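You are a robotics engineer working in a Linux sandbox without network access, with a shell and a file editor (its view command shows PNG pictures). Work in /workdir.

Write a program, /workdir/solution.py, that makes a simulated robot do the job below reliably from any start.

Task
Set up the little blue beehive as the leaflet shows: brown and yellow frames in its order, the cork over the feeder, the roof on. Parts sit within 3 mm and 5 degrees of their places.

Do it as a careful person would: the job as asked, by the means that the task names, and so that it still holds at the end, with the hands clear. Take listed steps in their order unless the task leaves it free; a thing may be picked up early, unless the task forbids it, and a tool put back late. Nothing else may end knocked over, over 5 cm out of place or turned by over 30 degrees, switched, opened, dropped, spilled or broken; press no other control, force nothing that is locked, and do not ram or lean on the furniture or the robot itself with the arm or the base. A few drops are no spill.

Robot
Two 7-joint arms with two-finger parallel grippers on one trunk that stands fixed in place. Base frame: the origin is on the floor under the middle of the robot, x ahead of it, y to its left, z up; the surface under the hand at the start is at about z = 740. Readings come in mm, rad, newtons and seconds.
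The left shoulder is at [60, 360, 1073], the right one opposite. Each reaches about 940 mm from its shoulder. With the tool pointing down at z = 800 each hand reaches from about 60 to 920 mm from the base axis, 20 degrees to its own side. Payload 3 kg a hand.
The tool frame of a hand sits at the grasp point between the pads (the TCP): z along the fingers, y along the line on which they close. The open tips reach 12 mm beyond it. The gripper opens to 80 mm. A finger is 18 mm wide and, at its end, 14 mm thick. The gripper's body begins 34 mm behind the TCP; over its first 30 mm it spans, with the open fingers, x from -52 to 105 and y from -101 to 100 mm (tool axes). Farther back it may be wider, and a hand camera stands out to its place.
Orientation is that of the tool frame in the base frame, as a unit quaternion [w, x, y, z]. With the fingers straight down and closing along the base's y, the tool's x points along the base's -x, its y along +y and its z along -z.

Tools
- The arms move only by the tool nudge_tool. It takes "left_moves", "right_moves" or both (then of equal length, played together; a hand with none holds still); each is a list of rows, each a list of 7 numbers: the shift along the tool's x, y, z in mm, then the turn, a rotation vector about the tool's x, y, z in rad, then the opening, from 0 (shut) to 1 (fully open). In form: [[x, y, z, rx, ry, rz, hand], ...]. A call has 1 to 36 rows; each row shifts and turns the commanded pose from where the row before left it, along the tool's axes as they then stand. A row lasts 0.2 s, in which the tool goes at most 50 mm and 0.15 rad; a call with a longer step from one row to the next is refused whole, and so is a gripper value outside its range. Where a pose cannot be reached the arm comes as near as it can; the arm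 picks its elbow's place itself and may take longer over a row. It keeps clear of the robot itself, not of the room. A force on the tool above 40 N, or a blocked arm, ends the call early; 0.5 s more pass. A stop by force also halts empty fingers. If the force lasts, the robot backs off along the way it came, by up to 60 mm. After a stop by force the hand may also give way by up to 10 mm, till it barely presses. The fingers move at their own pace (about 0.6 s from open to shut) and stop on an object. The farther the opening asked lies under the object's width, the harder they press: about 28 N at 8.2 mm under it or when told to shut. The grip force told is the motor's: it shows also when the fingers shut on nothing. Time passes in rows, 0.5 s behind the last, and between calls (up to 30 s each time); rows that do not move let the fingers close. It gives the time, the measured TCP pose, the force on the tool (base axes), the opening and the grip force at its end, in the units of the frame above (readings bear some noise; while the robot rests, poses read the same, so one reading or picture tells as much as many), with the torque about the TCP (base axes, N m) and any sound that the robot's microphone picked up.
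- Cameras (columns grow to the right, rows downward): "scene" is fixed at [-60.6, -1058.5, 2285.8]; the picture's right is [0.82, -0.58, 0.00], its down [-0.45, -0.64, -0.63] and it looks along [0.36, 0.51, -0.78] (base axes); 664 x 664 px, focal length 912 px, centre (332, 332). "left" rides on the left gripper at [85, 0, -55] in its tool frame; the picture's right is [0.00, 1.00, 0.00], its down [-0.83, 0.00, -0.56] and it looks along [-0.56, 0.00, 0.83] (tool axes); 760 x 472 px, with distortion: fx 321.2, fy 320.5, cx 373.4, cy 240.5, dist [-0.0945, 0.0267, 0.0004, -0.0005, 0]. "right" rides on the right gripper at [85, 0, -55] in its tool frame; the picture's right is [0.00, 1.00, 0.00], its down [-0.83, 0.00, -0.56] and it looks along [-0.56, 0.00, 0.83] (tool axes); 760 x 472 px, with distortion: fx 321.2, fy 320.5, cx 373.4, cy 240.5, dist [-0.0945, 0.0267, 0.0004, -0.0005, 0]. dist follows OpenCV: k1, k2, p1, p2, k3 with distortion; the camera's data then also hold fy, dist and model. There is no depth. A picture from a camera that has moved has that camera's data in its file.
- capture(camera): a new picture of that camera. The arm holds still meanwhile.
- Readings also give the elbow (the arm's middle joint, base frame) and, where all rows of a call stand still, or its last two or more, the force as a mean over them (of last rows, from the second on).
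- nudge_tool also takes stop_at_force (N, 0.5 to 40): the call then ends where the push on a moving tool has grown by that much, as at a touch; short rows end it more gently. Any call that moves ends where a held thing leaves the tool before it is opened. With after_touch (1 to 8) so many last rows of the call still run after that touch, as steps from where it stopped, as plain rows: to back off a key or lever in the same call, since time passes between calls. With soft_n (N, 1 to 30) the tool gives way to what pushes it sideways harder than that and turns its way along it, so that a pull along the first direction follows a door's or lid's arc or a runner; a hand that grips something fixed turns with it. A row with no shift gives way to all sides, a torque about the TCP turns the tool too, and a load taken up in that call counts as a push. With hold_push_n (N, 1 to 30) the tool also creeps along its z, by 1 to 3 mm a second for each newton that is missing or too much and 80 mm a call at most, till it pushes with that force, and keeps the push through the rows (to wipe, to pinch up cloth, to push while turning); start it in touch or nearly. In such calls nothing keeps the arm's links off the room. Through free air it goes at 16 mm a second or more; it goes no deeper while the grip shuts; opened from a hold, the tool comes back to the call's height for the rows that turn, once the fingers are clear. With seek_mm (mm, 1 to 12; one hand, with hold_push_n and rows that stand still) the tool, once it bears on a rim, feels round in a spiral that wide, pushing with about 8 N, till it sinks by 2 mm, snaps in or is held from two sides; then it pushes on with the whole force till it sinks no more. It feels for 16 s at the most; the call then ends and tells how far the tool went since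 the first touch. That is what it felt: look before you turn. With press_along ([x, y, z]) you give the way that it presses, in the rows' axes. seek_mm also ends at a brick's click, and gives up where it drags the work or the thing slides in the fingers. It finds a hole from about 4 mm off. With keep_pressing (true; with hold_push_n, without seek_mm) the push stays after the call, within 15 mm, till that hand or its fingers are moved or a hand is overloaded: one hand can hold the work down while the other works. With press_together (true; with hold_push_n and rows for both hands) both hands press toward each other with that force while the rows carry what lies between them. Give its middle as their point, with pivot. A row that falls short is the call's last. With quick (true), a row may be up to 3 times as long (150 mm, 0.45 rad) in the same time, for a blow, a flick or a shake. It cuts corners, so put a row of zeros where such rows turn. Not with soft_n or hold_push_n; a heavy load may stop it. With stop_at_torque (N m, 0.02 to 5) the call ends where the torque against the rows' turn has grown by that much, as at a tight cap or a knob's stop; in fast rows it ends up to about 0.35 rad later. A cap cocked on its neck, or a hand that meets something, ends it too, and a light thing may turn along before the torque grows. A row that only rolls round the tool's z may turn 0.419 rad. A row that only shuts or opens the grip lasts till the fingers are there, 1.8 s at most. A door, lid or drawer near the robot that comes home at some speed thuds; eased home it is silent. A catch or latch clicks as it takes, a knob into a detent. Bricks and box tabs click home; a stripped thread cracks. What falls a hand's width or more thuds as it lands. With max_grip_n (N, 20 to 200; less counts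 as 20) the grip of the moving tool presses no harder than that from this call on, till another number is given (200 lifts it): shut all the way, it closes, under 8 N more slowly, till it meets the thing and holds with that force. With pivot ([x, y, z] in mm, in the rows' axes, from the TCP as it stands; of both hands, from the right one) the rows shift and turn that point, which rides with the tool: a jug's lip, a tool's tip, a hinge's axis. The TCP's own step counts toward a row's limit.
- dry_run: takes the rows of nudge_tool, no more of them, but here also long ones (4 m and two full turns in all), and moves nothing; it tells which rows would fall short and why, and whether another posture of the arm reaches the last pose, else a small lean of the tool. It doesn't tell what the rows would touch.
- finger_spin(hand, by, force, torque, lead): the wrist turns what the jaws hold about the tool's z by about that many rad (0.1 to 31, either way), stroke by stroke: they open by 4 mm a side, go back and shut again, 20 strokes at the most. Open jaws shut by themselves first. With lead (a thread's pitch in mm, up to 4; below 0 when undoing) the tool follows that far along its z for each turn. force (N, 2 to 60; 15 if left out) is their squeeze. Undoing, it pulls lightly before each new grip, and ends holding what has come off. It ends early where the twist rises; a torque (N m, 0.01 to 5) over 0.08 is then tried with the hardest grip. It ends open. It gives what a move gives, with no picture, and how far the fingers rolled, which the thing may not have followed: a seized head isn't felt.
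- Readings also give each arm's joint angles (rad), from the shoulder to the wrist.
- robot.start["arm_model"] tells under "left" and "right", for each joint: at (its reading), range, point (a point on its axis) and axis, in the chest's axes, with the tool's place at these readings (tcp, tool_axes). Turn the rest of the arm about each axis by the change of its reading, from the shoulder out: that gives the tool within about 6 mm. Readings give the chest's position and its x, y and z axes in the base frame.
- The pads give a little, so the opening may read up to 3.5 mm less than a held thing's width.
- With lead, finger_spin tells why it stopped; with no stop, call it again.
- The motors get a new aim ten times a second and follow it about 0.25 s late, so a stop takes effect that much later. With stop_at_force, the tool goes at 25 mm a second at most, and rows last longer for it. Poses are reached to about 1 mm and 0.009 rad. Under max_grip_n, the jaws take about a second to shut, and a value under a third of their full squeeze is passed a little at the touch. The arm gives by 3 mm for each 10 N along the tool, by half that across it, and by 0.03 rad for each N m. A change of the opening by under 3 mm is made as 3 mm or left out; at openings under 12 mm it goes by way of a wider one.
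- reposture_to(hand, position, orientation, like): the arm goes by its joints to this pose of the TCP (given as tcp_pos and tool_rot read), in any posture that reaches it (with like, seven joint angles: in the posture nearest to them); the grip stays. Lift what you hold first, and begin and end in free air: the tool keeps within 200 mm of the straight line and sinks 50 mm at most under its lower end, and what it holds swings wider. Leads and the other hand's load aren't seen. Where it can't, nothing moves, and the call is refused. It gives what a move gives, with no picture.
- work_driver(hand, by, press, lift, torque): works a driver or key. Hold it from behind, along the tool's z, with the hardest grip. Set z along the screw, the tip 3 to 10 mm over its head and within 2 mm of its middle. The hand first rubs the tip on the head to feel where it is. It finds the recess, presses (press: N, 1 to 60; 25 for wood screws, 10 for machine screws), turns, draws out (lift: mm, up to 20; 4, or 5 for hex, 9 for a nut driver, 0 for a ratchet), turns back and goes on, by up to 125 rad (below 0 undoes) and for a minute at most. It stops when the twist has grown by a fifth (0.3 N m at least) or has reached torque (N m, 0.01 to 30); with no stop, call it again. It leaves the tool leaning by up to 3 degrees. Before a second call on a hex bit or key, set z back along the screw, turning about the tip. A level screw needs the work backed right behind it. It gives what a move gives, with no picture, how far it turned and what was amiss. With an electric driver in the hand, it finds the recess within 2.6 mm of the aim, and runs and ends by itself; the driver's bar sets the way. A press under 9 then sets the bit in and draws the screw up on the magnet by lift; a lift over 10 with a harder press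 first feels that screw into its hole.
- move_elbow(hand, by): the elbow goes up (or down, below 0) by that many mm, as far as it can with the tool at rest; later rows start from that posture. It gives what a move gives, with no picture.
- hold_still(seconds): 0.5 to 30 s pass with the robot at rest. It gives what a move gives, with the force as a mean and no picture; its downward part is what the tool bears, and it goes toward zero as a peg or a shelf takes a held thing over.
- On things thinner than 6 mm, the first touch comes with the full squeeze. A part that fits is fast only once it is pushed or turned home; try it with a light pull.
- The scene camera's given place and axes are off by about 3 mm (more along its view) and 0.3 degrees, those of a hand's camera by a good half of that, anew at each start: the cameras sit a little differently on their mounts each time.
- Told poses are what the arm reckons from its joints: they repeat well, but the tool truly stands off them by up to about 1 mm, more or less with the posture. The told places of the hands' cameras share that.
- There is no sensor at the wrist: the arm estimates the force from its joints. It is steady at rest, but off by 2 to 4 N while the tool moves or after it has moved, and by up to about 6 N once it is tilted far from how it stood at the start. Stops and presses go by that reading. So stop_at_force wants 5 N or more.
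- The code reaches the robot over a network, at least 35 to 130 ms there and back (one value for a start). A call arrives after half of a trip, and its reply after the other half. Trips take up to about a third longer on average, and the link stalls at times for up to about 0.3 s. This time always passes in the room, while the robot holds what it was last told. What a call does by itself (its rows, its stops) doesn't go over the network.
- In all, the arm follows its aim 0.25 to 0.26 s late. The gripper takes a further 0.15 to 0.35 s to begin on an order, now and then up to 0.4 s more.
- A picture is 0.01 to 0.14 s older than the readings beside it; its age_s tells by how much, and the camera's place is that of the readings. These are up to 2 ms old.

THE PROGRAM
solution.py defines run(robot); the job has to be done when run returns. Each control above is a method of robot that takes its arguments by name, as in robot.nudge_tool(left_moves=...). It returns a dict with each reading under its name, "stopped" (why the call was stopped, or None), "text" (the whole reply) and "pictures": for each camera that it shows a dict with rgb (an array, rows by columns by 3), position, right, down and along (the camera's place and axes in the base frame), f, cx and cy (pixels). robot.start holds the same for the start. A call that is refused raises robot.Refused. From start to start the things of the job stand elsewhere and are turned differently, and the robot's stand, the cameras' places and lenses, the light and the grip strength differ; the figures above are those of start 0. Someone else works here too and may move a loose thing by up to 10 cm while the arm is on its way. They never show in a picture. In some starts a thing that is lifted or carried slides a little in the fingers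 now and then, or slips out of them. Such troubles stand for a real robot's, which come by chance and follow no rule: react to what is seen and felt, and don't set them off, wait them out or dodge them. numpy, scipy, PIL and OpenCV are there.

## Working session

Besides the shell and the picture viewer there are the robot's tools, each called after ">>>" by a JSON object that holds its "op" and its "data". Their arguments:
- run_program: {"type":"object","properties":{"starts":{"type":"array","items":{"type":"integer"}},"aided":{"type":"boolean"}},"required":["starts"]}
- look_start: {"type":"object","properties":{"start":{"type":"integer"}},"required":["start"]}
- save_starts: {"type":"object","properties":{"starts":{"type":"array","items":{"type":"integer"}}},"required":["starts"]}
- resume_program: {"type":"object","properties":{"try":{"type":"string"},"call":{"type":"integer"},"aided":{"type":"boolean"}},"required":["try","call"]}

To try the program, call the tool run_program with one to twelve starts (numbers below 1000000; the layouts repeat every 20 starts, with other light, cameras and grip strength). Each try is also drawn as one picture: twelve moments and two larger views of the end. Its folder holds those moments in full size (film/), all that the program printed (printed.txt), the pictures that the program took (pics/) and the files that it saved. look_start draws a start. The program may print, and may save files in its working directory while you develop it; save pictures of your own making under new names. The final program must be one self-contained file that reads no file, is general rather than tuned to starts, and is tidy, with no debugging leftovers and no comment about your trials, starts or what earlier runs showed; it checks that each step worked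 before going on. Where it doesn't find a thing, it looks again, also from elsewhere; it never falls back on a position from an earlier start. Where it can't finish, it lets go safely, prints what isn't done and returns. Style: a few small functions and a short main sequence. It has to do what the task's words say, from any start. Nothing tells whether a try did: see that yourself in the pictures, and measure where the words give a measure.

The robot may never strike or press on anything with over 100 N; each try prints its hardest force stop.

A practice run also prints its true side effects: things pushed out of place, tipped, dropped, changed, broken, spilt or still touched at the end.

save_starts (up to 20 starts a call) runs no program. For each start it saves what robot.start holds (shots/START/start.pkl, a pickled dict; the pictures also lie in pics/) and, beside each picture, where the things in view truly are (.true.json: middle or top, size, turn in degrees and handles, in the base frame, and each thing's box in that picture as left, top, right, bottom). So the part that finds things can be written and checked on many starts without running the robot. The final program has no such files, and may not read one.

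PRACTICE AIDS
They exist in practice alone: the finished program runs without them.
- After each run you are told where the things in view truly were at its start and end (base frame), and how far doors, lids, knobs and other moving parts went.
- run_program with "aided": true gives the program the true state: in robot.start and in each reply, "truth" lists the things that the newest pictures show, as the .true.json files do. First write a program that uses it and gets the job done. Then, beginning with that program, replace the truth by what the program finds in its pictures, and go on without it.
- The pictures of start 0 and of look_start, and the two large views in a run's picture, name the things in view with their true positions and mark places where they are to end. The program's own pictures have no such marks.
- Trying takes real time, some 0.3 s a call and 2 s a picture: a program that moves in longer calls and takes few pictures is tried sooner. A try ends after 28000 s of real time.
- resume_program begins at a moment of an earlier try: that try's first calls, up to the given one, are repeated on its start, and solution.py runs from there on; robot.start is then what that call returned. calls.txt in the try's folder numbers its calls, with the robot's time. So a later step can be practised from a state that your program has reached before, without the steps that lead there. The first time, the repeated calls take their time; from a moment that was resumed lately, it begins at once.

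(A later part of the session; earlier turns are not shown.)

```bash
cd /workdir; sed -n 684,1359p solution.py
```

```text
class Trouble(Exception):
    """A step went wrong; the message tells how."""


def raised(tool, height=TRAVEL_HEIGHT):
    return shift(z=max(0, height - tool[2, 3])) @ tool


class Arm:
    def __init__(self, robot, name):
        self.robot, self.name, self.reading = robot, name, robot.start
        self.side = 1 if name == "left" else -1
        chest = np.array(robot.start["chest position"])
        self.shoulder = chest + np.array(robot.start["arm_model"][name]["point"][0]) @ robot.start["chest axes"]
        self.opening, self.mount = 80.0, HERE
        self.home, self.posture = shift(470, 600 * self.side, 1100) @ DOWN, robot.start[name + "_joint angles"]

    @property
    def tool(self):
        rotation = Rotation.from_quat(np.roll(self.reading[self.name + "_tool_rot"], -1))
        return pose(rotation.as_matrix(), self.reading[self.name + "_tcp_pos"])

    @property
    def width(self):
        return self.reading[self.name + "_grip_width"]

    @property
    def parked(self):
        return gap(self.tool, self.home)[0] < 30

    def call(self, control, **arguments):
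        try:
            return getattr(self.robot, control)(**arguments)
        except self.robot.Refused as refusal:
            raise Trouble(f"the {self.name} arm refused ({refusal})") from refusal

    def bearing(self, position):
        return np.degrees(np.arctan2(*(position[:2] - self.shoulder[:2])[::-1]))

    def wrist(self, tool):
        """The tool's yaw at which the wrist is in the middle of its range, and how far it is turned from there."""
        middle = self.bearing(tool[:3, 3]) - 45 * self.side
        yaw = untwist(swing(tool[:3, 2], -Z) @ tool @ DOWN)[5]
        return middle, (yaw - middle + 180) % 360 - 180

    def stretch(self, tool):
        """How far the wrist's centre is from the shoulder, here or at the height of travel."""
        offsets = [(inv(t)[:3] @ np.r_[self.shoulder, 1]) for t in (tool, raised(tool))]
        return max(np.hypot(np.hypot(x, y) - 88, z + 207) for x, y, z in offsets)

    def strain(self, tool):
        """How awkward a pose is for the arm; 0 at best."""
        return ((angle(tool[:3, 2], -Z) / 25) ** 2 + (self.wrist(tool)[1] / 100) ** 4
                + (max(0, self.stretch(tool) - REACH + 40) / 30) ** 2)

    def eased(self, tool, pivot):
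        """A pose leaned about a pivot just enough to be in reach."""
        axis = np.cross(pivot - self.shoulder, Z)
        leaned = (about(shift(*pivot), turn(axis, lean)) @ tool for lean in range(0, 40, 2))
        return next((t for t in leaned if self.stretch(t) < REACH), tool)

    def vantage(self, target, height, yaw, slant=28):
        """A tool pose at a height from which the camera sees a target slant degrees off the vertical."""
        back = (height - LENS[2] - target[2]) * np.tan(np.radians(slant)) - LENS[0]
        upright = shift(*target[:2], height) @ turn(Z, self.bearing(target) + yaw) @ shift(-back) @ DOWN
        return self.eased(upright, target)

    def rows(self, goals, pace, swivel=7):
        """Rows through the goals, at most pace mm and swivel degrees each, that keep the wrist in its range."""
        path = [self.tool]
        for goal in goals:
            a, b = (np.r_[t[:3, 3], untwist(swing(-Z, t[:3, 2]))[3:5], sum(self.wrist(t))] for t in (path[-1], goal))
            count = int(max(np.linalg.norm((b - a)[:3]) / pace, np.linalg.norm((b - a)[3:]) / swivel)) + 1
            path += [twist([*c[:5], 0]) @ turn(Z, c[5]) @ DOWN for c in np.linspace(a, b, count + 1)[1:]]
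        steps = [untwist(inv(a) @ b) for a, b in zip(path, path[1:])]
        return [[*s[:3].tolist(), *np.radians(s[3:]).tolist(), self.opening / 80] for s in steps]

    def route(self, goal):
        return raised(self.tool), raised(goal), goal

    def reaches(self, goal):
        reply = self.call("dry_run", **{self.name + "_moves": self.rows(self.route(goal), 150, 40)})
        return "short" not in reply["text"]

    def move(self, *goals, pace=40, touch=None, press=None):
        """Goes through some poses, and tells whether it got there. With touch it stops where it meets
        that force; with press it keeps pushing along the fingers with that force."""
        options = {name: force for name, force in (("stop_at_force", touch), ("hold_push_n", press)) if force}
        rows = self.rows(goals, pace) + self.rows([self.tool], pace)
        for first in range(0, len(rows), 36):
            self.reading = self.call("nudge_tool", **{self.name + "_moves": rows[first:first + 36]}, **options)
            if self.reading["stopped"] or "out of reach" in self.reading["text"]:
                break
        return not self.reading["stopped"] and gap(self.tool, goals[-1])[0] < 10

    def unwind(self):
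        """Brings the joints back to an easy posture, high over the table."""
        self.move(raised(self.tool, 1100))
        self.reading = self.call("reposture_to", hand=self.name, position=self.reading[self.name + "_tcp_pos"],
                                 orientation=self.reading[self.name + "_tool_rot"], like=self.posture)

    def travel(self, goal):
        """Goes up, across and down; slowly and by feel where things may be in the way."""
        clear = raised(goal, CLEAR_HEIGHT)
        arrived = self.move(*self.route(clear))
        if not arrived and not self.reading["stopped"]:
            self.unwind()
            arrived = self.move(*self.route(clear))
        if not arrived or clear[2, 3] > goal[2, 3] and not self.move(clear, goal, touch=12):
            raise Trouble(f"the {self.name} arm stopped short ({self.reading['stopped'] or 'out of reach'})")

    def grip(self, opening):
        self.opening = min(opening, 80)
        self.reading = self.call("nudge_tool", **{self.name + "_moves": self.rows([self.tool] * 2, 1)})

    def release(self):
        self.grip(max(self.width + 6, 13))
        self.move(self.tool @ APPROACH, touch=20)

    def look(self, beside=None):
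        """A view, in which this hand and that of an arm beside it hide what is behind them."""
        hands = [body for arm in (self, beside) if arm for body in hand_bodies(arm.tool, arm.width)[:3]]
        return View(self.call("capture", camera=self.name)["pictures"][self.name], self.mount, hands)


# ---------------------------------------------------------------- choosing grips

MEETING = shift(520, 0, 1030)

Hold = namedtuple("Hold", "cost arm grip turned tool rise")
Plan = namedtuple("Plan", "cost pick put relay")


def opening_for(grip, margin):
    return np.clip(grip.width + 2 * margin, 13, 80)


def holds(arms, part, place, skew):
    """The ways to hold a part that is at a place, the easiest first. To get in reach the tool may be
    skew degrees off the grip; it then stays back by what its lower finger dips too much."""
    ways = []
    for arm, grip, turned in product(arms, part.grips, part.turns):
        ideal = place @ turned @ grip.pose
        if angle(ideal[:3, 2], -Z) < 55:
            tool = arm.eased(ideal, ideal[:3, 3])
            if gap(tool, ideal)[1] < skew + 1 and arm.stretch(tool) < REACH:
                dip = abs(tool[:3, 1] @ ideal[:3, 2]) * (grip.width / 2 + 18)
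                tool = tool @ shift(z=min(0, 4 - dip))
                ways.append(Hold(grip.cost + arm.strain(tool) + gap(tool, ideal)[1], arm, grip, turned, tool, 0))
    return sorted(ways, key=lambda way: way.cost)


def fit_to_pick(hold, others):
    """A hold with the cost of a tight spot added; None if the open hand has no room. The fingers
    may stop a little short, or come askew."""
    opening = opening_for(hold.grip, 4.5)
    for roll in sorted({share * hold.grip.roll for share in (-1, -0.5, 0, 0.5, 1)}, key=abs):
        for short in (0, 1.2, 2.4):
            tool = hold.tool @ about(shift(z=8), turn(X, roll)) @ shift(z=-short)
            bodies = hand_bodies(tool, opening) + hand_bodies(tool @ APPROACH, opening)
            room = clearance(bodies, others, floor=short - 1.4)
            if room > 1:
                return hold._replace(cost=hold.cost + (8 - room) ** 2 / 6 + abs(roll) + 3 * short, tool=tool)
            if room < short - 1.4:
                break
    return None


def fit_to_put(hold, others):
    """A hold with the least rise over the seat at which the fingers can open; None if that is too high."""
    rise = 0
    while rise < 14:
        room = clearance(hand_bodies(shift(z=rise) @ hold.tool, opening_for(hold.grip, 2.5)), others, 4)
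        if room > 0.9:
            return hold._replace(cost=hold.cost + (rise / 6) ** 2 + (4 - room) / 4, rise=rise)
        rise += max(1, int(1 - room))
    return None


def with_room(ways, fitting, others):
    """The easiest holds that pass a fitting, one for each arm and grip."""
    found = {}
    for hold in ways:
        key = hold.arm, id(hold.grip)
        if len(found) < 40 and key not in found and (fitted := fitting(hold, others)):
            found[key] = fitted
    return sorted(found.values(), key=lambda hold: hold.cost)


def direct_plans(picks, puts, others):
    """Plans in which one hand carries the part all the way."""
    pairs = [(a, b) for a, b in product(picks, puts) if a.arm is b.arm and a.grip is b.grip]
    for a, b in sorted(pairs, key=lambda both: both[0].cost + both[1].cost)[:200]:
        if (pick := fit_to_pick(a, others)) and (put := fit_to_put(b, others)):
            yield Plan(pick.cost + put.cost, pick, put, None)


def meeting(giver, first, second):
    """The part's pose for a handover between two grips on it: the hands meet in a V."""
    up, across = -unit(first[:3, 2] + second[:3, 2]), giver.side * unit(second[:3, 2] - first[:3, 2])
    return MEETING @ inv(pose(np.c_[np.cross(across, up), across, up], (first + second)[:3, 3] / 2))


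def relay_plans(part, picks, puts, others):
    """Plans in which the part changes hands; their relay is the taking hand's hold."""
    picks, puts, plans = with_room(picks, fit_to_pick, others), with_room(puts, fit_to_put, others), []
    for pick, put, turned in product(picks, puts, part.turns[::3 if part.round else 1]):
        first, second = pick.grip.pose, turned @ put.grip.pose
        if pick.arm is not put.arm and 65 < angle(first[:3, 2], second[:3, 2]) < 140:
            place = meeting(pick.arm, first, second)
            relay = put._replace(turned=turned, tool=place @ second)
            strain = pick.arm.strain(place @ first) + put.arm.strain(relay.tool)
            plans.append(Plan(pick.cost + put.cost + strain / 3 + 12, pick, put, relay))
    for plan in sorted(plans, key=lambda plan: plan.cost):
        giving, taking = (hand_bodies(t, opening_for(hold.grip, 4.5))
                          for t, hold in ((giving_pose(plan), plan.pick), (plan.relay.tool, plan.put)))
        if clearance(giving, taking) > 4:
            yield plan


def giving_pose(plan):
    return plan.relay.tool @ inv(plan.relay.turned @ plan.relay.grip.pose) @ plan.pick.grip.pose


def plans(arms, part, place, others):
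    """Ways to bring a part from a place to its seat: the best direct ones, then those with a handover."""
    picks, puts = holds(arms, part, place, 14), holds(arms, part, part.base.place @ part.seat, 0)
    for some in (direct_plans(picks, puts, others), relay_plans(part, picks, puts, others)):
        yield from sorted(islice(some, 40), key=lambda plan: plan.cost)


def elbow_room(spot, others):
    """How far it is from a spot to the nearest thing that stands on the table; tall ones count as nearer."""
    points = np.vstack([apply(place, shape.wire) for shape, place in others])
    points = points[points[:, 2] > MAT + 4]
    return (np.linalg.norm(points[:, :2] - spot[:2], axis=1) - 0.6 * (points[:, 2] - MAT)).min()


def footholds(arms, part, others):
    """(arm, tool pose) pairs that set the shut finger tips on top of a part, the easiest first."""
    points = np.vstack([part.middle, (part.middle + apply(part.place, part.shape.bounds)) / 2])
    columns = points[:, None] + np.outer(range(60, -30, -1), Z)
    spots = [spot for column in columns for spot in column[part.shape.distance(apply(inv(part.place), column)) < 0][:1]]
    found = []
    for spot, yaw, lean in product(spots, range(0, 360, 15), (0, 18, -18, 32, -32)):
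        tool = shift(*spot + (3 + abs(lean) / 7) * Z) @ turn(Z, yaw) @ turn(Y, lean) @ DOWN @ shift(z=-12)
        strain, arm = min(((arm.strain(tool), arm) for arm in arms), key=lambda both: both[0])
        if strain < 4 and clearance(hand_bodies(tool, 0) + hand_bodies(shift(z=40) @ tool, 0), others, 3, 2) > 2:
            found.append((strain + np.linalg.norm((spot - part.middle)[:2]) / 10, arm, tool))
    return [entry[1:] for entry in sorted(found, key=lambda entry: entry[0])]


def drags(arms, part, others):
    """Ways to slide a part into the open under the finger tips: (arm, tool pose, shift)."""
    def cost(way):
        return way[0] / 10 - sum(elbow_room(part.middle + step, others) for step in (way, 130 * unit(way)))

    def clear(way):
        passing = [(part.shape, shift(*step[:2], 6) @ part.place) for step in np.linspace(0, way, 13)[1:]]
        return clearance(passing, others, 1, -1.5) > -1.5

    ways = [length * turn(Z, heading)[:3, 0] for length in (15, 30, 60, 90) for heading in range(0, 360, 15)]
    ways = sorted(filter(clear, ways), key=cost)
    ways[:8] = sorted(ways[:8], key=lambda way: not any(plans(arms, part, shift(*way) @ part.place, others)))
    for way, (arm, tool) in product(ways, footholds(arms, part, others)):
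        passing = [shift(*way * share) @ tool for share in (1, 0.5)]
        if all(arm.strain(at) < 5 and clearance(hand_bodies(at, 0), others, 3, 2) > 2 for at in passing):
            yield arm, tool, way


def clear_spot(arm, part, board, others):
    """A pose in which an arm can lay the part in its hand on the bare table in front of the board."""
    def cost(move):
        return arm.strain(move @ arm.tool) - min(elbow_room(apply(move, part.middle)[0], others), 200) / 20

    height = part.middle[2] - part.heights.min()
    spots = apply(board, np.linspace((-200 - part.shape.radius, -250, 0), (-200 - part.shape.radius, 250, 0), 11))
    return min((shift(*spot[:2], TABLE + height) @ turn(Z, yaw) @ shift(*-part.middle)
                for spot in spots for yaw in range(0, 360, 30)), key=cost) @ part.place


# ---------------------------------------------------------------- finding things

ON_THE_MAT = np.array([3, 3, 0.7, 0.1, 0.1, 1.2])  # the spread of a pose: three shifts, three turns
UNDER_THE_HIVE = shift(41)  # the board's usual pose in the hive's axes
BULKY = 100  # parts of a greater radius hide the hive from the hand that carries them


def off_seat(part, rise=0):
    """The part's pose in the axes of its seat, or of a place some way above that."""
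    errors = [inv(part.base.place @ shift(z=rise) @ part.seat) @ part.place @ turned for turned in part.turns]
    return min(errors, key=lambda error: gap(HERE, error)[1])


def seated(part):
    error, top = off_seat(part), part.shape.bounds[-1] * Z
< truncated lines 297-377 >
...ives each arm's overview."""
        for attempt in range(4):
            sides = {arm: self.overview(arm, attempt) for arm in self.arms}
            views = [some[1] for some in sides.values()]
            guesses = scatter(self.hive, HERE, views, [], np.array([(450, -300), (950, 300)]))
            guesses[:, 2, 3] = MAT
            self.hive.place = recognise(self.hive, guesses, views, [], 2 * ON_THE_MAT).place
            if all(self.calibrate(arm, sides[arm]) for arm in reversed(self.arms)):
                self.find_board(sides[self.arms[1]])
                return sides
        raise Trouble("the hive was not found")

    def calibrate(self, arm, earlier):
        views = self.look_around(arm, self.hive.middle, 1010, np.array([50, -20, -90]) * arm.side)
        mount, place = calibrate(self.hive.place, views)
        place = best_of(rate(self.hive, place @ turn(Z, yaw), views, []) for yaw in (0, 180)).place
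        if min(rate(self.hive, place, [view], []).quality for view in views) < STILL_THERE:
            return False
        arm.mount, self.hive.place = mount, place
        for view in earlier:
            view.camera = view.told @ mount
        return True

    def regain_hive(self):
        """Finds the hive and its board again after they may have moved. A covered hive is sought by its crown board."""
        top = next((part for part in self.parts if part.fitted and part.shape is CROWN), self.hive)
        last, under = top.place, inv(top.place) @ self.hive.place
        for attempt in range(4):
            left, right = (self.overview(arm, attempt) for arm in self.arms)
            guesses = jitter(last, ON_THE_MAT * (18, 18, 0, 0, 0, 10), count=30000)
            self.note(self.hive, level(recognise(top, guesses, [left[1], right[1]], [], ON_THE_MAT).place @ under))
            if self.follow(self.hive, self.look_around(self.arms[1], self.hive.middle, 1010, (45, -45)), ON_THE_MAT):
                self.hive_in_doubt = False
                return self.find_board(right)
            self.note(self.hive, last @ under)
        raise Trouble("the hive was not found again")

    def find_board(self, views):
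        self.note(self.board, level(self.hive.place) @ UNDER_THE_HIVE)
        if not self.follow(self.board, views, ON_THE_MAT / 2):
            guesses = jitter(self.board.place, ON_THE_MAT * (15, 15, 0, 0, 0, 5), count=4000)
            match = recognise(self.board, guesses, views, self.others(self.board), ON_THE_MAT)
            self.note(self.board, level(match.place))

    def sort_frames(self, views):
        """The three frames in the board's rack that look the most yellow are the yellow ones."""
        def hue(slot):
            bar = apply(slot, np.linspace((-40, 0, 91), (40, 0, 91), 20))
            hues = np.hstack([sample(v.hsv, v.project(bar))[v.covers(v.project(bar)), 0] for v in views])
            return np.median((hues + 90) % 360) if len(hues) else 0

        slots = sorted(self.board.place @ RACK_SLOTS, key=hue)
        slots = [slot for kind in (slots[:3], slots[3:]) for slot in sorted(kind, key=lambda slot: -slot[1, 3])]
        for frame, slot in zip([part for part in self.parts if part.shape is FRAME], slots):
            frame.place = slot

    def find(self, part, views_of):
        """Searches the table for a part, the big ones' or the small ones' half first."""
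        matches = []
        for arm in self.arms[::1 if part.shape.radius > BULKY else -1]:
            ends = sorted((-100 * arm.side, 700 * arm.side))
            matches.append(search(part, views_of(arm), self.others(part), np.c_[(330, 950), ends]))
            if matches[-1].quality > FOUND:
                break
        return best_of(matches).place

    def follow(self, thing, views, spread, frame=None, drops=(), least=STILL_THERE, glimpse=GLIMPSE):
        """Measures a thing near where it was. Tells whether it is still there, as far as can be seen."""
        match = track(thing, views, self.others(thing), spread, frame, drops)
        if match.quality > least and match.shown > glimpse:
            self.note(thing, match.place)
        return match.quality > STILL_THERE or match.shown < glimpse

    def follow_base(self, part, views):
        if not self.follow(self.hive, views, ON_THE_MAT, least=BEYOND_DOUBT, glimpse=5 * GLIMPSE):
            self.hive_in_doubt = True
            raise Trouble("the hive is not where it was")
        if part.base is not self.hive and part.base.fitted:
            self.follow(part.base, views, ON_THE_MAT / 2, glimpse=5 * GLIMPSE)

    def examine(self, part, attempt, changes):
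        """The best match of a part around its place, seen from close by. If the part is in doubt
        or has been lifted, it may lie farther off and in any pose."""
        for _ in range(3):
            views, others, expected = self.look_at(part, attempt) + changes, self.others(part), part.middle
            match = best_of([recognise(part, jitter(part.place, part.play), views, others, part.play, resting=True),
                             search(part, views, others, around(part, 25))])
            if changes or match.quality < BEYOND_DOUBT:
                match = best_of([match, hunt(part, views, others), search(part, views, others, around(part, 150))])
            if match.quality > FOUND:
                part.place = match.place
            if np.linalg.norm(part.middle - expected) < 45:
                break
        return match

    def locate(self, part, setbacks):
        """Looks for a part where it was last, where it was lifted and all over the table; tells if it was found."""
        leads = [part.place, self.lifted_from] if self.shots_before_lift else [part.place]
        changes = self.look_for_changes()
        for attempt in range(setbacks, setbacks + 4):
            matches = []
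            for lead in (*leads, None):
                part.place = self.find(part, lambda arm: self.overview(arm, attempt)) if lead is None else lead
                matches.append(self.examine(part, attempt, changes))
                if matches[-1].quality > (FOUND if seated(part) else BEYOND_DOUBT):
                    return True
            best = max(matches, key=lambda match: match.quality)
            if best.quality > FOUND:
                part.place = best.place
                return True
        return False

    def sits(self, part):
        """Looks whether a part that was let go is in its seat."""
        match = track(part, self.look_at(part), self.others(part), part.play / 2)
        if match.quality > STILL_THERE:
            part.place = match.place
        return match.quality > STILL_THERE and seated(part)


# ---------------------------------------------------------------- the job

IN_THE_FINGERS = np.array([2, 0.7, 2, 0.7, 1.5, 0.7])
ROUND_IN_THE_FINGERS = np.array([2, 0.7, 2, 2, 3, 0.7])
LYING_STILL = np.array([0.5, 0.5, 0.12, 0.1, 0.1, 0.5])  # as shares of a part's play
AIM_OFFSETS = [(0, 0), *[r * turn(Z, a)[:2, 0] for r in (1.2, 2.4) for a in (180, 0, 90, 270, 45, 225, 135, 315)]]


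class Job(Bench):
    """Moves the parts. The holder is the arm that has one, held is its pose in that hand's axes,
    and the source is where it can be laid back."""

    holder = held = source = None

    def plan(self, part):
        for plan in islice(plans(self.arms, part, part.place, self.others(part)), 60):
            poses = [(plan.pick.arm, plan.pick.tool), (plan.put.arm, plan.put.tool)]
            if plan.relay:
                poses += [(plan.pick.arm, giving_pose(plan)), (plan.put.arm, plan.relay.tool)]
            if all(self.use(arm).reaches(tool) for arm, tool in poses):
                return plan
        return None

    def seize(self, part, hold, tool):
        """Takes a last look from close by and shuts the fingers on a part."""
        arm, before = hold.arm, part.place
        arm.opening = opening_for(hold.grip, 4.5)
        arm.travel(tool @ APPROACH)
        views, shares = [arm.look(self.holder)], [0.5] if self.holder else [LYING_STILL, 0.5]
        there = any(self.follow(part, views, share * part.play, shift(*part.middle)) for share in shares)
        if not there or gap(before, part.place)[0] > 6:
            raise Trouble(f"the {part.name} is not where it was")
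        tool = shift(*(part.place - before)[:3] @ inv(before) @ tool[:, 3]) @ tool
        arm.move(tool @ APPROACH, tool, touch=12)
        if gap(arm.tool, tool)[0] > (3 if arm.reading["stopped"] else 6):
            raise Trouble(f"the fingers met something beside the {part.name}")
        arm.grip(0)
        if arm.width < 1 or not -5 < arm.width - hold.grip.width < 4:
            raise Trouble(f"the fingers missed the {part.name}")
        askew = untwist(inv(arm.tool) @ part.place @ hold.turned @ hold.grip.pose)
        self.holder, self.held = arm, twist(askew * (IN_THE_FINGERS > 1)) @ inv(hold.grip.pose)

    def lift(self, part, pick):
        self.use(pick.arm)
        self.seize(part, pick, pick.tool)
        self.source, self.lifted_from, self.shots_before_lift = pick.arm.tool @ self.held, part.place, self.shots
        if not pick.arm.move(raised(pick.arm.tool), pace=25):
            raise Trouble(f"the {part.name} did not come up with the fingers")

    def sight(self, part):
        """Measures a part in the fingers, and gives the views."""
        arm = self.holder
        views, part.place = [arm.look()], arm.tool @ self.held
        if arm.width < 1:
            raise Trouble(f"the {part.name} has slipped out of the fingers")
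        self.follow(part, views, ROUND_IN_THE_FINGERS if part.round else IN_THE_FINGERS, arm.tool, drops=(2, 4, 6))
        self.held = inv(arm.tool) @ part.place
        return views

    def hand_over(self, part, plan):
        giver = self.holder
        giver.travel(giving_pose(plan))
        self.sight(part)
        self.seize(part, plan.relay, part.place @ plan.relay.turned @ plan.relay.grip.pose)
        self.source = None
        giver.release()
        giver.move(giver.tool @ shift(z=-60))
        self.use(self.holder)

    def put(self, part, hold):
        """Lowers a part by feel from stop to stop, aiming anew at each, and a little aside where it catches."""
        def tool_at(stop, offset=(0, 0)):
            return part.base.place @ shift(*offset) @ stop @ seat @ inv(self.held)

        last = shift(z=hold.rise + 1.5 if hold.rise else -1)  # the fingers clear of its neighbours, or pressed home
        arm, seat, stops = hold.arm, part.seat @ hold.turned, [*part.stops, last]
        arm.travel(tool_at(stops[0]))
        self.follow_base(part, self.sight(part))
        for above, below in zip(stops, stops[1:]):
            offsets, lean = list(AIM_OFFSETS), np.zeros(2)
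            while offsets:
                offset = offsets.pop(np.argmin([np.hypot(*o) - 0.4 * np.dot(o, lean) for o in offsets]))
                arm.move(tool_at(above, offset), touch=15)
                arm.move(tool_at(below, offset), touch=8)
                self.follow_base(part, self.sight(part))
                error = off_seat(part, max(below[2, 3], 0))
                if (apply(error, part.shape.bounds) - part.shape.bounds)[:, 2].max() < part.slack:
                    break
                lean = unit(error[:2, 2] + 1e-9)
                arm.move(shift(z=3) @ arm.tool, tool_at(above, offset))
                self.sight(part)
            else:
                raise Trouble(f"the {part.name} does not go in")
        arm.release()
        self.holder, part.place = None, part.base.place @ seat

    def set_down(self, part):
        """Lays a part back where it came from, or else on a clear spot."""
        arm = self.use(self.holder)
        arm.move(raised(arm.tool))
        self.sight(part)
        spot = clear_spot(arm, part, self.board.place, self.others(part)) if self.source is None else self.source
        arm.travel(shift(z=110) @ spot @ inv(self.held))
        self.sight(part)
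        arm.move(*[shift(z=z) @ spot @ inv(self.held) for z in (110, -3)], touch=8)

    def let_go(self, part):
        """Frees both hands, after setting down what is still held."""
        for arm in sorted(self.arms, key=lambda arm: arm is self.holder):
            if arm is self.holder:
                with suppress(Trouble):
                    self.set_down(part)
                part.place = arm.tool @ self.held
            if arm.opening == 0:
                arm.release()
        self.holder = None

    def unwedge(self, part):
        """Gets a part out of a tight spot: lifted if any grip is free, or else dragged."""
        others = self.others(part)
        for pick in with_room(holds(self.arms, part, part.place, 14), fit_to_pick, others):
            if self.use(pick.arm).reaches(pick.tool):
                self.lift(part, pick)
                self.source = None
                return self.let_go(part)
        self.hive_in_doubt = True  # a drag can take the board along
        for arm, tool, way in drags(self.arms, part, others):
            self.use(arm).grip(0)
            arm.travel(shift(z=15) @ tool)
            arm.move(shift(z=-15) @ tool, touch=6)
            arm.move(shift(*way) @ arm.tool, pace=8, press=5)
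            part.place = shift(*way) @ part.place
            return arm.move(raised(arm.tool))
        raise Trouble(f"no hand can get at the {part.name}")

    def bring(self, part):
        """One attempt to bring a part from where it lies to its seat."""
        plan = self.plan(part)
        if plan is None:
            return self.unwedge(part)
        if part.shape.radius > BULKY:
            self.follow_base(part, self.look_around(plan.put.arm, self.hive.middle, 1010, (45, -45)))
        self.lift(part, plan.pick)
        if plan.relay:
            self.hand_over(part, plan)
        self.put(part, plan.put)
        part.fitted = self.sits(part)

    def install(self, part):
        """Tries until a part is seen to sit in its place."""
        self.shots_before_lift = []
        for setbacks in range(10):
            try:
                if self.hive_in_doubt:
                    self.regain_hive()
                if not self.locate(part, setbacks):
                    break
                if seated(part):
                    part.fitted = self.sits(part)
                else:
                    self.bring(part)
                if part.fitted:
                    return
            except Trouble as trouble:
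                print(f"Setback: {trouble}.")
                self.let_go(part)
        raise Trouble(f"the {part.name} could not be put in its place")


def run(robot):
    job = Job(robot)
    try:
        job.survey()
        for part in job.parts:
            job.install(part)
        print("The hive is set up.")
    except Trouble as trouble:
        print(f"Stopped: {trouble}. Not done: {', '.join(part.name for part in job.parts if not part.fitted)}.")
    with suppress(Trouble):
        job.use(None)
```

```bash
cd /workdir; sed -n 176,325p solution.py
```

```text
# The hive's axes: origin under the middle of its body, entrance toward -x, feeder toward -y.

def pair(solid, axis):
    """A solid and its mirror image across an axis."""
    return [solid, solid * (1 - 2 * axis)]


HIVE = Shape(
    [box(69, 133, (0, 16)), *pair(box((59, 69), 133, (16, 119)), X), *pair(box(59, (119, 133), (16, 119)), Y),
     *pair(box((50, 59), 119, (16, 106)), X), box(50, (-71, -66), (16, 49)), box((-105, -69), 60, (0, 10)),
     *pair(box((-79, -76.5), (20, 34), (10, 55)), Y)],
    blanks=[*pair(rod((3, 119), (3, 130), (1.5, 133), y=126), Y), *pair(box((50, 59), (-74, 119), (106, 112)), X),
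            *pair(box((-76.5, -69), (27, 34), (10, 55)), Y)], spacing=4, shaded=1)
BOARD = Shape(
    [box(175, 470, (-12, 0)), box((-146, -112), (-373, -339), (0, 34)),
     *[box((x, x + 10), (-420, -350), (0, 20)) for x in (-74, -56)],
     *[box((-64, -56), (y, y + 8), (0, 20)) for y in (-420, -358)],
     *[box((x, x + 9), (-435, -195), (76, 88)) for x in (-9, 100)],
     *[box((x, x + 9), (y, y + 10), (0, 76)) for x in (-9, 100) for y in (-435, -205)]], spacing=8)
FEEDER = Shape([*pair(box(48, (19, 22), (0, 73)), Y), *pair(box((45, 48), 19, (0, 73)), X), box(45, 19, (0, 44))])
LID = Shape([box(48, 22.2, (5.6, 8)), box(5.9, 8.9, (8, 25))], blanks=[box(44, 18, (0, 5.6))],
            marks=[m for x in (15, 22, 29, 36) for m in pair(box((x - 1.5, x + 1.5), 14.5, (7, 8)), X)])
FRAME = Shape([box(58, 8, (82, 91)), *pair(box((39, 45.5), 6.3, (2, 82)), X), box(39, 6.3, (2, 6))],
              blanks=[box(39, 2, (6, 82))])
GATE = Shape([box(2.6, 25, (0, 92)), box((-19.5, -2.6), 12.7, (67, 91))])
CROWN = Shape([box(69, 133, (0, 8)), box(60, (-37, -23), (8, 29)), box(60, (61, 75), (8, 29))], shaded=1,
              marks=[rod((r, 0), (r, 8), y=y) for r, y in ((3.8, -126), (3.8, 126), (12.2, -90), (8.7, 22))])
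CORK = Shape([rod((16.8, 8), (16.8, 22), (14.8, 24)), rod((9.5, 0), (11, 2), (11, 8))], spacing=2)
PLUG = Shape([rod((12.5, 30), (12.5, 44), (10.7, 46)), rod((7.5, 22), (7.5, 30)),
              rod((3, 0), (5, 6), (5, 22))], spacing=2)
ROOF = Shape([box(79.6, 143.8, (35, 43)), *pair(box((72, 79.6), 143.8, (0, 35)), X),
              *pair(box(72, (136, 143.8), (0, 35)), Y), box(10.6, 49.5, (43, 62))], shaded=1)

FINGER = Shape([box(9, (0, 14), (-6, 12)), np.vstack([box(9.5, (0, 15), (-6, -5)), box(10.5, (8, 27), (-42, -34))])])
PALM = Shape([np.vstack([box(17, 97, (-36, -35)), box(21, 103, (-60, -48)), box(31, 101, (-100, -88))]),
              rod((47, -100), (55, -260)), box((-53, -25), 16, (-98, -53))], spacing=6)
CAMERA = Shape([box((68, 106), 16, (-82, -42)), box((20, 70), 8, (-105, -62))], spacing=6)

# Ranges of hue, saturation and value.
ANY = (0, 360), (0, 1), (0, 1)
GREEN = (65, 150), (0.25, 1), (0.06, 1)
PALE = (0, 360), (0, 0.35), (0.3, 1)
BROWN = (-10, 33), (0.15, 1), (0.04, 1)
YELLOW = (30, 70), (0.14, 1), (0.15, 1)
ORANGE = (2, 24), (0.4, 1), (0.35, 1)
WOOD = (22, 65), (0.1, 0.75), (0.2, 1)
RED = (-20, 10), (0.25, 1), (0.15, 1)

RACK_SLOTS = np.array([shift(50, -215 - 40 * k, 5.5) for k in range(6)])
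BROWN_SLOTS, YELLOW_SLOTS = (69, 7, -24), (100, 38, -55)

Grip = namedtuple("Grip", "pose width cost roll")


def hand_bodies(tool, opening):
    """The fingers, the palm and the camera as (shape, pose) pairs."""
    return [*[(FINGER, tool @ turn(Z, side) @ shift(y=opening / 2)) for side in (0, 180)], (PALM, tool), (CAMERA, tool)]


def pinches(points, across, width, leans, depth=9, toward=-Z, cost=0.0, roll=0):
    """Grips that close along an axis, with the finger tips depth beyond any of some points. A thin
    part lines up between the fingers even if they come at it askew by roll."""
    for point, lean, side in product(points, leans, (1, -1)):
        along = turn(across, lean)[:3, :3] @ toward
        axes = np.c_[np.cross(side * across, along), side * across, along]
        yield Grip(pose(axes, point + (depth - 12) * along), width, cost + min(abs(lean), 30) / 50, roll)


class Thing:
    """Something on the table, and where it was last seen. It looks the same after each of its
    turns, and may be found upright or in one of its other rests."""

    def __init__(self, name, shape, colour, turns=1, rests=()):
        self.name, self.shape, self.colour, self.rests = name, shape, colour, np.array([HERE, *rests])
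        self.turns = [turn(Z, 360 * k / turns) for k in range(turns)]
        self.round = turns > 2
        self.play = np.repeat([4, np.degrees(4 / shape.radius)], 3)
        self.place, self.base, self.fitted = None, None, False

    @property
    def middle(self):
        return apply(self.place, self.shape.middle)[0]

    @property
    def heights(self):
        return apply(self.place, self.shape.corners)[:, 2]

    def goes(self, base, seat, stops, *grips, slack=2.2, tolerance=3.2):
        """Makes this a part with a seat on a base. On its way down it is aimed anew at each stop, and
        it has caught on something if it stays more than slack too high. It may be seen to sit
        tolerance beside its seat."""
        self.base, self.seat, self.stops = base, shift(*seat), [shift(*stop) for stop in stops]
        self.slack, self.tolerance = slack, tolerance
        aloft, self.grips = shift(z=2 * TABLE), []
        for grip in chain(*grips):
            room = clearance(hand_bodies(aloft @ grip.pose, grip.width + 9), [(self.shape, aloft)], 4)
            if room > 0.5:
                self.grips.append(grip._replace(cost=grip.cost + (4 - room) / 2))
        return self


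def unpack(hive):
    """The parts in the leaflet's order."""
    slight, wide, round_about = range(-20, 21, 10), range(-35, 36, 7), range(0, 360, 15)
    on_edge, on_end, upside_down = turn(X, 90), turn(Y, 90), turn(Y, 180)
    feeder = Thing("feeder", FEEDER, GREEN, 2, [on_edge, on_end, upside_down]).goes(
        hive, (0, -95, 16), [(0, 0, 120), (0, 0, 40)],
        pinches([(x, 20.5, 71) for x in (-30, 30)], Y, 3, wide, roll=14),
        pinches([(x, 20.5, 74) for x in (-32, 0, 32)], Y, 3, wide, depth=8, cost=1, roll=14),
        pinches([(38, 0, 10), (38, 0, 30), (0, 0, 10)], Y, 44, range(45, 271, 15), depth=5, cost=3),
        pinches([(0, 10, 36.7)], Z, 73.5, range(-45, 46, 15), depth=5, toward=-Y, cost=3), slack=4, tolerance=2.2)
    lid = Thing("feeder lid", LID, PALE, 2, [turn(Y, 158), turn(X, 128)]).goes(
        feeder, (0, 0, 68), [(0, 0, 50), (0, 0, 12)],
        pinches([(0, 0, 21)], X, 12, slight), pinches([(0, 0, 21)], Y, 18, slight, cost=0.5),
        pinches([(25, 0, 6.5), (0, 0, 6.5)], Y, 44, range(90, 271, 15), depth=4, cost=3),
        pinches([(25, 22, 4), (0, 22, 4)], Z, 6.5, range(-30, 31, 15), toward=-Y, cost=6, roll=14))
    frames = [Thing(name, FRAME, colour, 2, [on_edge]).goes(
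        hive, (0, y, 25.3), [(0, 0, 110), (0, 0, 18)],
        *[pinches([(57.5, 0, 86.5)], Z, 9, range(-30, 31, 15), depth=4, toward=s * Y, cost=3) for s in (1, -1)],
        *[pinches([(x, 0, 91)], Y, 16, [lean], depth=depth - abs(lean) / 7, cost=x / 20 + (7 - depth) / 4, roll=24)
          for x, depth, lean in product((0, 15, 30), (7, 5), wide)],
        pinches([(48, 0, 90), (56, 0, 89)], Y, 16, range(-36, 61, 12), depth=5, cost=12, roll=24),
        pinches([(44, 0, 45), (42, 0, 4)], Y, 12.6, range(60, 211, 15), depth=6, cost=12), slack=3.5)
        for name, colour, slots in (("brown frame", BROWN, BROWN_SLOTS), ("yellow frame", YELLOW, YELLOW_SLOTS))
        for y in slots]
    lying = [turn(Y, -78), turn(Y, -55), on_end, turn(Y, -90) @ turn(Z, 65), turn(Y, -90) @ turn(Z, -65)]
    gate = Thing("entrance gate", GATE, ORANGE, 1, lying).goes(
        hive, (-73, 0, 12), [(-10, 0, 60), (0, 0, 50)],
        pinches([(x, 0, 82) for x in (-15.5, -17.5)], Y, 25, [0]),
        pinches([(-15, 0, 80)], Y, 25, range(-135, 0, 15), depth=7),
        pinches([(0, 0, z) for z in (25, 40, 55, 70)], Y, 50, round_about, depth=4),
        pinches([(0, 0, z) for z in (12, 35)], Y, 50, [-90], depth=1.2, cost=3),
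        *[pinches([(0, 0, z) for z in (55, 70, 84)], turn(Z, roll)[:3, 1], 50, range(60, 136, 15), depth=6, cost=5)
          for roll in (-12, 12)],
        *[pinches([(0, 22 * s, z) for z in (20, 40)], X, 6, range(-45, 46, 15), toward=-s * Y, roll=14)
          for s in (1, -1)], slack=5)
    crown = Thing("crown board", CROWN, WOOD).goes(
        hive, (0, 0, 119), [(0, 0, 40), (0, 0, 19)],
        pinches([(0, -30, 22)], Y, 14, slight), pinches([(0, 68, 22)], Y, 14, slight, cost=6), slack=3.5)
    cork = Thing("cork", CORK, WOOD, 12, [on_end, upside_down]).goes(
        crown, (0, -90, 0), [(0, 0, 35), (0, 0, 13)], pinches([(0, 0, 20)], Y, 34, slight),
        pinches([(0, 0, 10)], Y, 34, range(75, 181, 15), depth=4))
    plug = Thing("queen cell plug", PLUG, RED, 12, [turn(Y, 82), upside_down]).goes(
        crown, (0, 22, -22), [(0, 0, 40), (0, 0, 13)], pinches([(0, 0, 42)], Y, 25, slight),
        pinches([(0, 0, 19)], Y, 15, range(75, 181, 15), depth=5))
    roof = Thing("roof", ROOF, PALE, 2).goes(
        hive, (0, 0, 114), [(0, 0, 60), (0, 0, 42)], pinches([(0, 0, 57)], X, 22, slight), slack=4, tolerance=2.2)
    return [feeder, lid, *frames, gate, crown, cork, plug, roof]
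```

```bash
cd /workdir/dev; cat caps.py; python3 caps.py 032_start94 40 170 2>&1 | head -80; sed -n 40,170p ../runs/032_start94/calls.txt | awk '{printf "%s:%s:%s  ", $1,$2,substr($4,1,1)} END{print ""}'
```

```text
"tool poses at the captures of a clean run"
import sys,json,glob,re,numpy as np
sys.path.insert(0,'/workdir'); import solution as S
np.set_printoptions(suppress=True,precision=1,linewidth=200)
def caps(run):
    d=f'/workdir/runs/{run}'; calls=[int(l.split()[0]) for l in open(d+'/calls.txt') if l.strip().endswith('capture')]
    files=[f for f in sorted(glob.glob(d+'/pics/*.png'),key=lambda f:int(f.split('/')[-1].split('_')[0])) if re.search(r'/\d+_(left|right)\.png$',f) and not f.split('/')[-1].startswith('000')]
    assert len(calls)==len(files)
    mount=S.pose(np.c_[[0,1,0],[-.83,0,-.56],[-.56,0,.83]]/np.linalg.norm([.83,.56]),S.LENS); mount[:3,0]=[0,1,0]
    for c,f in zip(calls,files):
        p=json.load(open(f[:-4]+'.json')); t=S.pose(np.c_[p['right'],p['down'],p['along']],p['position'])@S.inv(mount)
        yield c,f,t
if __name__=='__main__':
    for c,f,t in caps(sys.argv[1]):
        if int(sys.argv[2])<=c<=int(sys.argv[3]): print(c,f.split('/')[-1],t[:3,3],np.round(t[:3,2]*100),np.round(t[:3,1]*100))
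41 053_right.png [672.4 -14.3 883.5] [   6.   -1. -100.] [  0. 100.  -1.]
44 057_right.png [672.6 -14.7 843.5] [   8.   -0. -100.] [ -0. 100.  -0.]
48 062_right.png [683.6 -29.2 950. ] [   0.    0. -100.] [32. 95.  0.]
50 065_right.png [696.1 -55.6 949.8] [   0.    0. -100.] [-95.  31.  -0.]
52 067_right.png [ 496.1 -165.1  951. ] [   0.   -0. -100.] [42. 91. -0.]
54 070_right.png [ 518.1 -227.3  949.4] [  -0.    0. -100.] [-91.  42.   1.]
59 076_right.png [ 528.7 -182.9  801.4] [ 20.  -4. -98.] [21. 98.  0.]
65 083_right.png [702.7 -35.4 909.3] [  -1.   -0. -100.] [-100.   -1.    1.]
68 086_right.png [702.5 -33.6 894.4] [   1.    0. -100.] [-100.    0.   -1.]
70 088_right.png [703.8 -38.3 909.6] [   0.    0. -100.] [-100.    0.   -0.]
73 092_right.png [701.6 -34.5 895.3] [   0.   -0. -100.] [-100.   -0.   -0.]
75 094_right.png [701.6 -36.8 909.5] [   0.   -0. -100.] [-100.    0.   -0.]
78 097_right.png [702.  -30.7 885.4] [   1.    0. -100.] [-100.   -0.   -1.]
80 100_right.png [701.8 -35.3 910.2] [   0.   -0. -100.] [-100.   -0.   -0.]
83 103_right.png [701.8 -35.1 899.2] [   0.    0. -100.] [-100.    0.   -0.]
85 105_right.png [702.7 -37.  909.8] [  -0.    0. -100.] [-100.    0.    0.]
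88 108_right.png [703.4 -32.7 892.3] [   0.    0. -100.] [-100.   -0.   -0.]
90 111_right.png [704.4 -36.4 909.6] [  -0.   -0. -100.] [-100.   -0.    0.]
93 114_right.png [702.8 -35.7 897.5] [   0.    0. -100.] [-100.   -0.   -0.]
95 116_right.png [703.4 -39.4 908.7] [   0.   -0. -100.] [-100.   -0.   -0.]
98 119_right.png [704.4 -31.9 891.5] [   0.    1. -100.] [-100.   -1.   -0.]
100 122_right.png [703.9 -36.6 909.9] [   0.    0. -100.] [-100.   -0.   -0.]
103 125_right.png [704.  -32.8 889.8] [  -0.    0. -100.] [-100.    1.    0.]
105 127_right.png [704.2 -36.7 910. ] [  -0.    0. -100.] [-100.    0.    0.]
108 130_right.png [705.7 -38.  907.6] [   0.    0. -100.] [-100.   -0.   -0.]
110 133_right.png [703.6 -39.2 909.4] [  -0.    1. -100.] [-100.    0.    0.]
113 136_right.png [704.1 -37.  905.7] [   0.   -0. -100.] [-100.    0.   -0.]
115 138_right.png [702.8 -37.4 908.7] [   0.   -0. -100.] [-100.    0.   -0.]
118 141_right.png [701.1 -33.4 901.7] [   0.    0. -100.] [-100.    0.   -0.]
120 143_right.png [701.6 -38.5 909.8] [   0.    0. -100.] [-100.    0.   -0.]
123 147_right.png [701.  -38.5 906.3] [  -0.    0. -100.] [-100.   -0.    0.]
125 149_right.png [701.1 -39.2 909.5] [  -0.    1. -100.] [-100.    1.    0.]
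128 152_right.png [706.1 -38.2 905.5] [   0.    0. -100.] [-100.    1.   -0.]
130 154_right.png [705.8 -38.8 908.5] [  -0.    0. -100.] [-100.   -0.    0.]
133 157_right.png [700.5 -36.6 903.6] [   0.   -0. -100.] [-100.    0.   -0.]
135 160_right.png [700.3 -38.9 909.1] [   0.    0. -100.] [-100.    0.   -0.]
138 163_right.png [704.  -33.9 877.5] [   0.   -0. -100.] [-100.    0.   -0.]
140 165_right.png [703.2 -36.3 909.2] [   0.   -0. -100.] [-100.    0.   -0.]
143 168_right.png [705.  -35.  901.5] [   1.    1. -100.] [-100.    0.   -1.]
145 170_right.png [704.5 -38.4 908.5] [  -1.    0. -100.] [-100.    0.    1.]
148 174_right.png [703.1 -38.6 904.6] [   0.    1. -100.] [-100.   -0.   -0.]
150 176_right.png [702.9 -41.  908.8] [  -0.    1. -100.] [-100.    1.    0.]
152 178_right.png [ 703.1  -42.4 1005. ] [  -0.    0. -100.] [-100.    1.    0.]
155 181_right.png [ 535.2 -183.6  876.9] [ 20.  -4. -98.] [23. 97.  1.]
160 187_right.png [683.8 -28.1 949.8] [   0.    0. -100.] [31. 95.  0.]
162 189_right.png [696.1 -55.5 950. ] [   0.    0. -100.] [-95.  32.  -0.]
164 192_right.png [ 496.  -165.5  950.1] [   1.   -1. -100.] [42. 91. -0.]
166 194_right.png [ 518.  -227.9  948.9] [  -1.    0. -100.] [-91.  42.   1.]
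168 196_right.png [ 498.1 -184.6  949.8] [   1.    0. -100.] [ -1. 100.   0.]
170 198_right.png [ 538.4 -224.   949.2] [   0.    0. -100.] [-100.   -0.   -0.]
40:117.1:n  41:117.2:c  42:118.5:n  43:120.9:n  44:121.0:c  45:122.6:n  46:124.8:n  47:127.3:n  48:127.4:c  49:131.6:n  50:131.6:c  51:136.7:n  52:136.7:c  53:140.9:n  54:141.0:c  55:143.3:d  56:143.4:d  57:147.6:n  58:153.1:n  59:153.1:c  60:155.7:n  61:157.0:n  62:159.8:n  63:164.4:n  64:165.6:n  65:165.6:c  66:167.9:n  67:169.6:n  68:169.7:c  69:172.3:n  70:172.3:c  71:174.2:n  72:175.7:n  73:175.8:c  74:178.4:n  75:178.5:c  76:180.1:n  77:182.2:n  78:182.2:c  79:184.4:n  80:184.5:c  81:186.2:n  82:187.6:n  83:187.7:c  84:190.1:n  85:190.2:c  86:192.1:n  87:193.8:n  88:193.9:c  89:196.2:n  90:196.3:c  91:198.1:n  92:199.7:n  93:199.7:c  94:202.2:n  95:202.3:c  96:204.1:n  97:205.9:n  98:206.0:c  99:208.6:n  100:208.7:c  101:210.5:n  102:212.2:n  103:212.3:c  104:214.5:n  105:214.5:c  106:216.3:n  107:217.5:n  108:217.6:c  109:220.1:n  110:220.2:c  111:221.8:n  112:223.1:n  113:223.1:c  114:225.6:n  115:225.7:c  116:227.3:n  117:228.6:n  118:228.7:c  119:231.1:n  120:231.2:c  121:232.8:n  122:234.0:n  123:234.1:c  124:236.4:n  125:236.5:c  126:238.2:n  127:239.4:n  128:239.5:c  129:241.8:n  130:241.8:c  131:243.4:n  132:244.8:n  133:244.9:c  134:247.1:n  135:247.2:c  136:248.8:n  137:251.1:n  138:251.2:c  139:253.1:n  140:253.1:c  141:254.8:n  142:256.1:n  143:256.2:c  144:258.2:n  145:258.2:c  146:259.7:n  147:260.9:n  148:261.0:c  149:263.2:n  150:263.3:c  151:265.1:n  152:265.2:c  153:270.3:n  154:272.8:n  155:272.8:c  156:278.4:n  157:279.5:n  158:281.7:n  159:285.1:n  160:285.1:c  161:289.5:n  162:289.5:c  163:294.0:n  164:294.1:c  165:298.4:n  166:298.5:c  167:302.2:n  168:302.2:c  169:306.4:n  170:306.5:c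  
```

```bash
cd /workdir/runs/032_start94; ls film; python3 - <<'E'
import cv2,numpy as np
fs=['083_right','086_right','097_right','130_right','163_right','178_right']
ims=[]
for f in fs:
    im=cv2.imread(f'pics/{f}.png'); cv2.putText(im,f,(5,22),0,.7,(0,255,255),2); ims.append(im)
cv2.imwrite('/tmp/a.jpg',np.vstack([np.hstack(ims[i:i+2]) for i in (0,2,4)]))
E
```

```text
00_0s.png
01_24s.png
02_99s.png
03_125s.png
04_164s.png
05_209s.png
06_294s.png
07_399s.png
08_495s.png
09_613s.png
10_845s.png
11_987s.png
```

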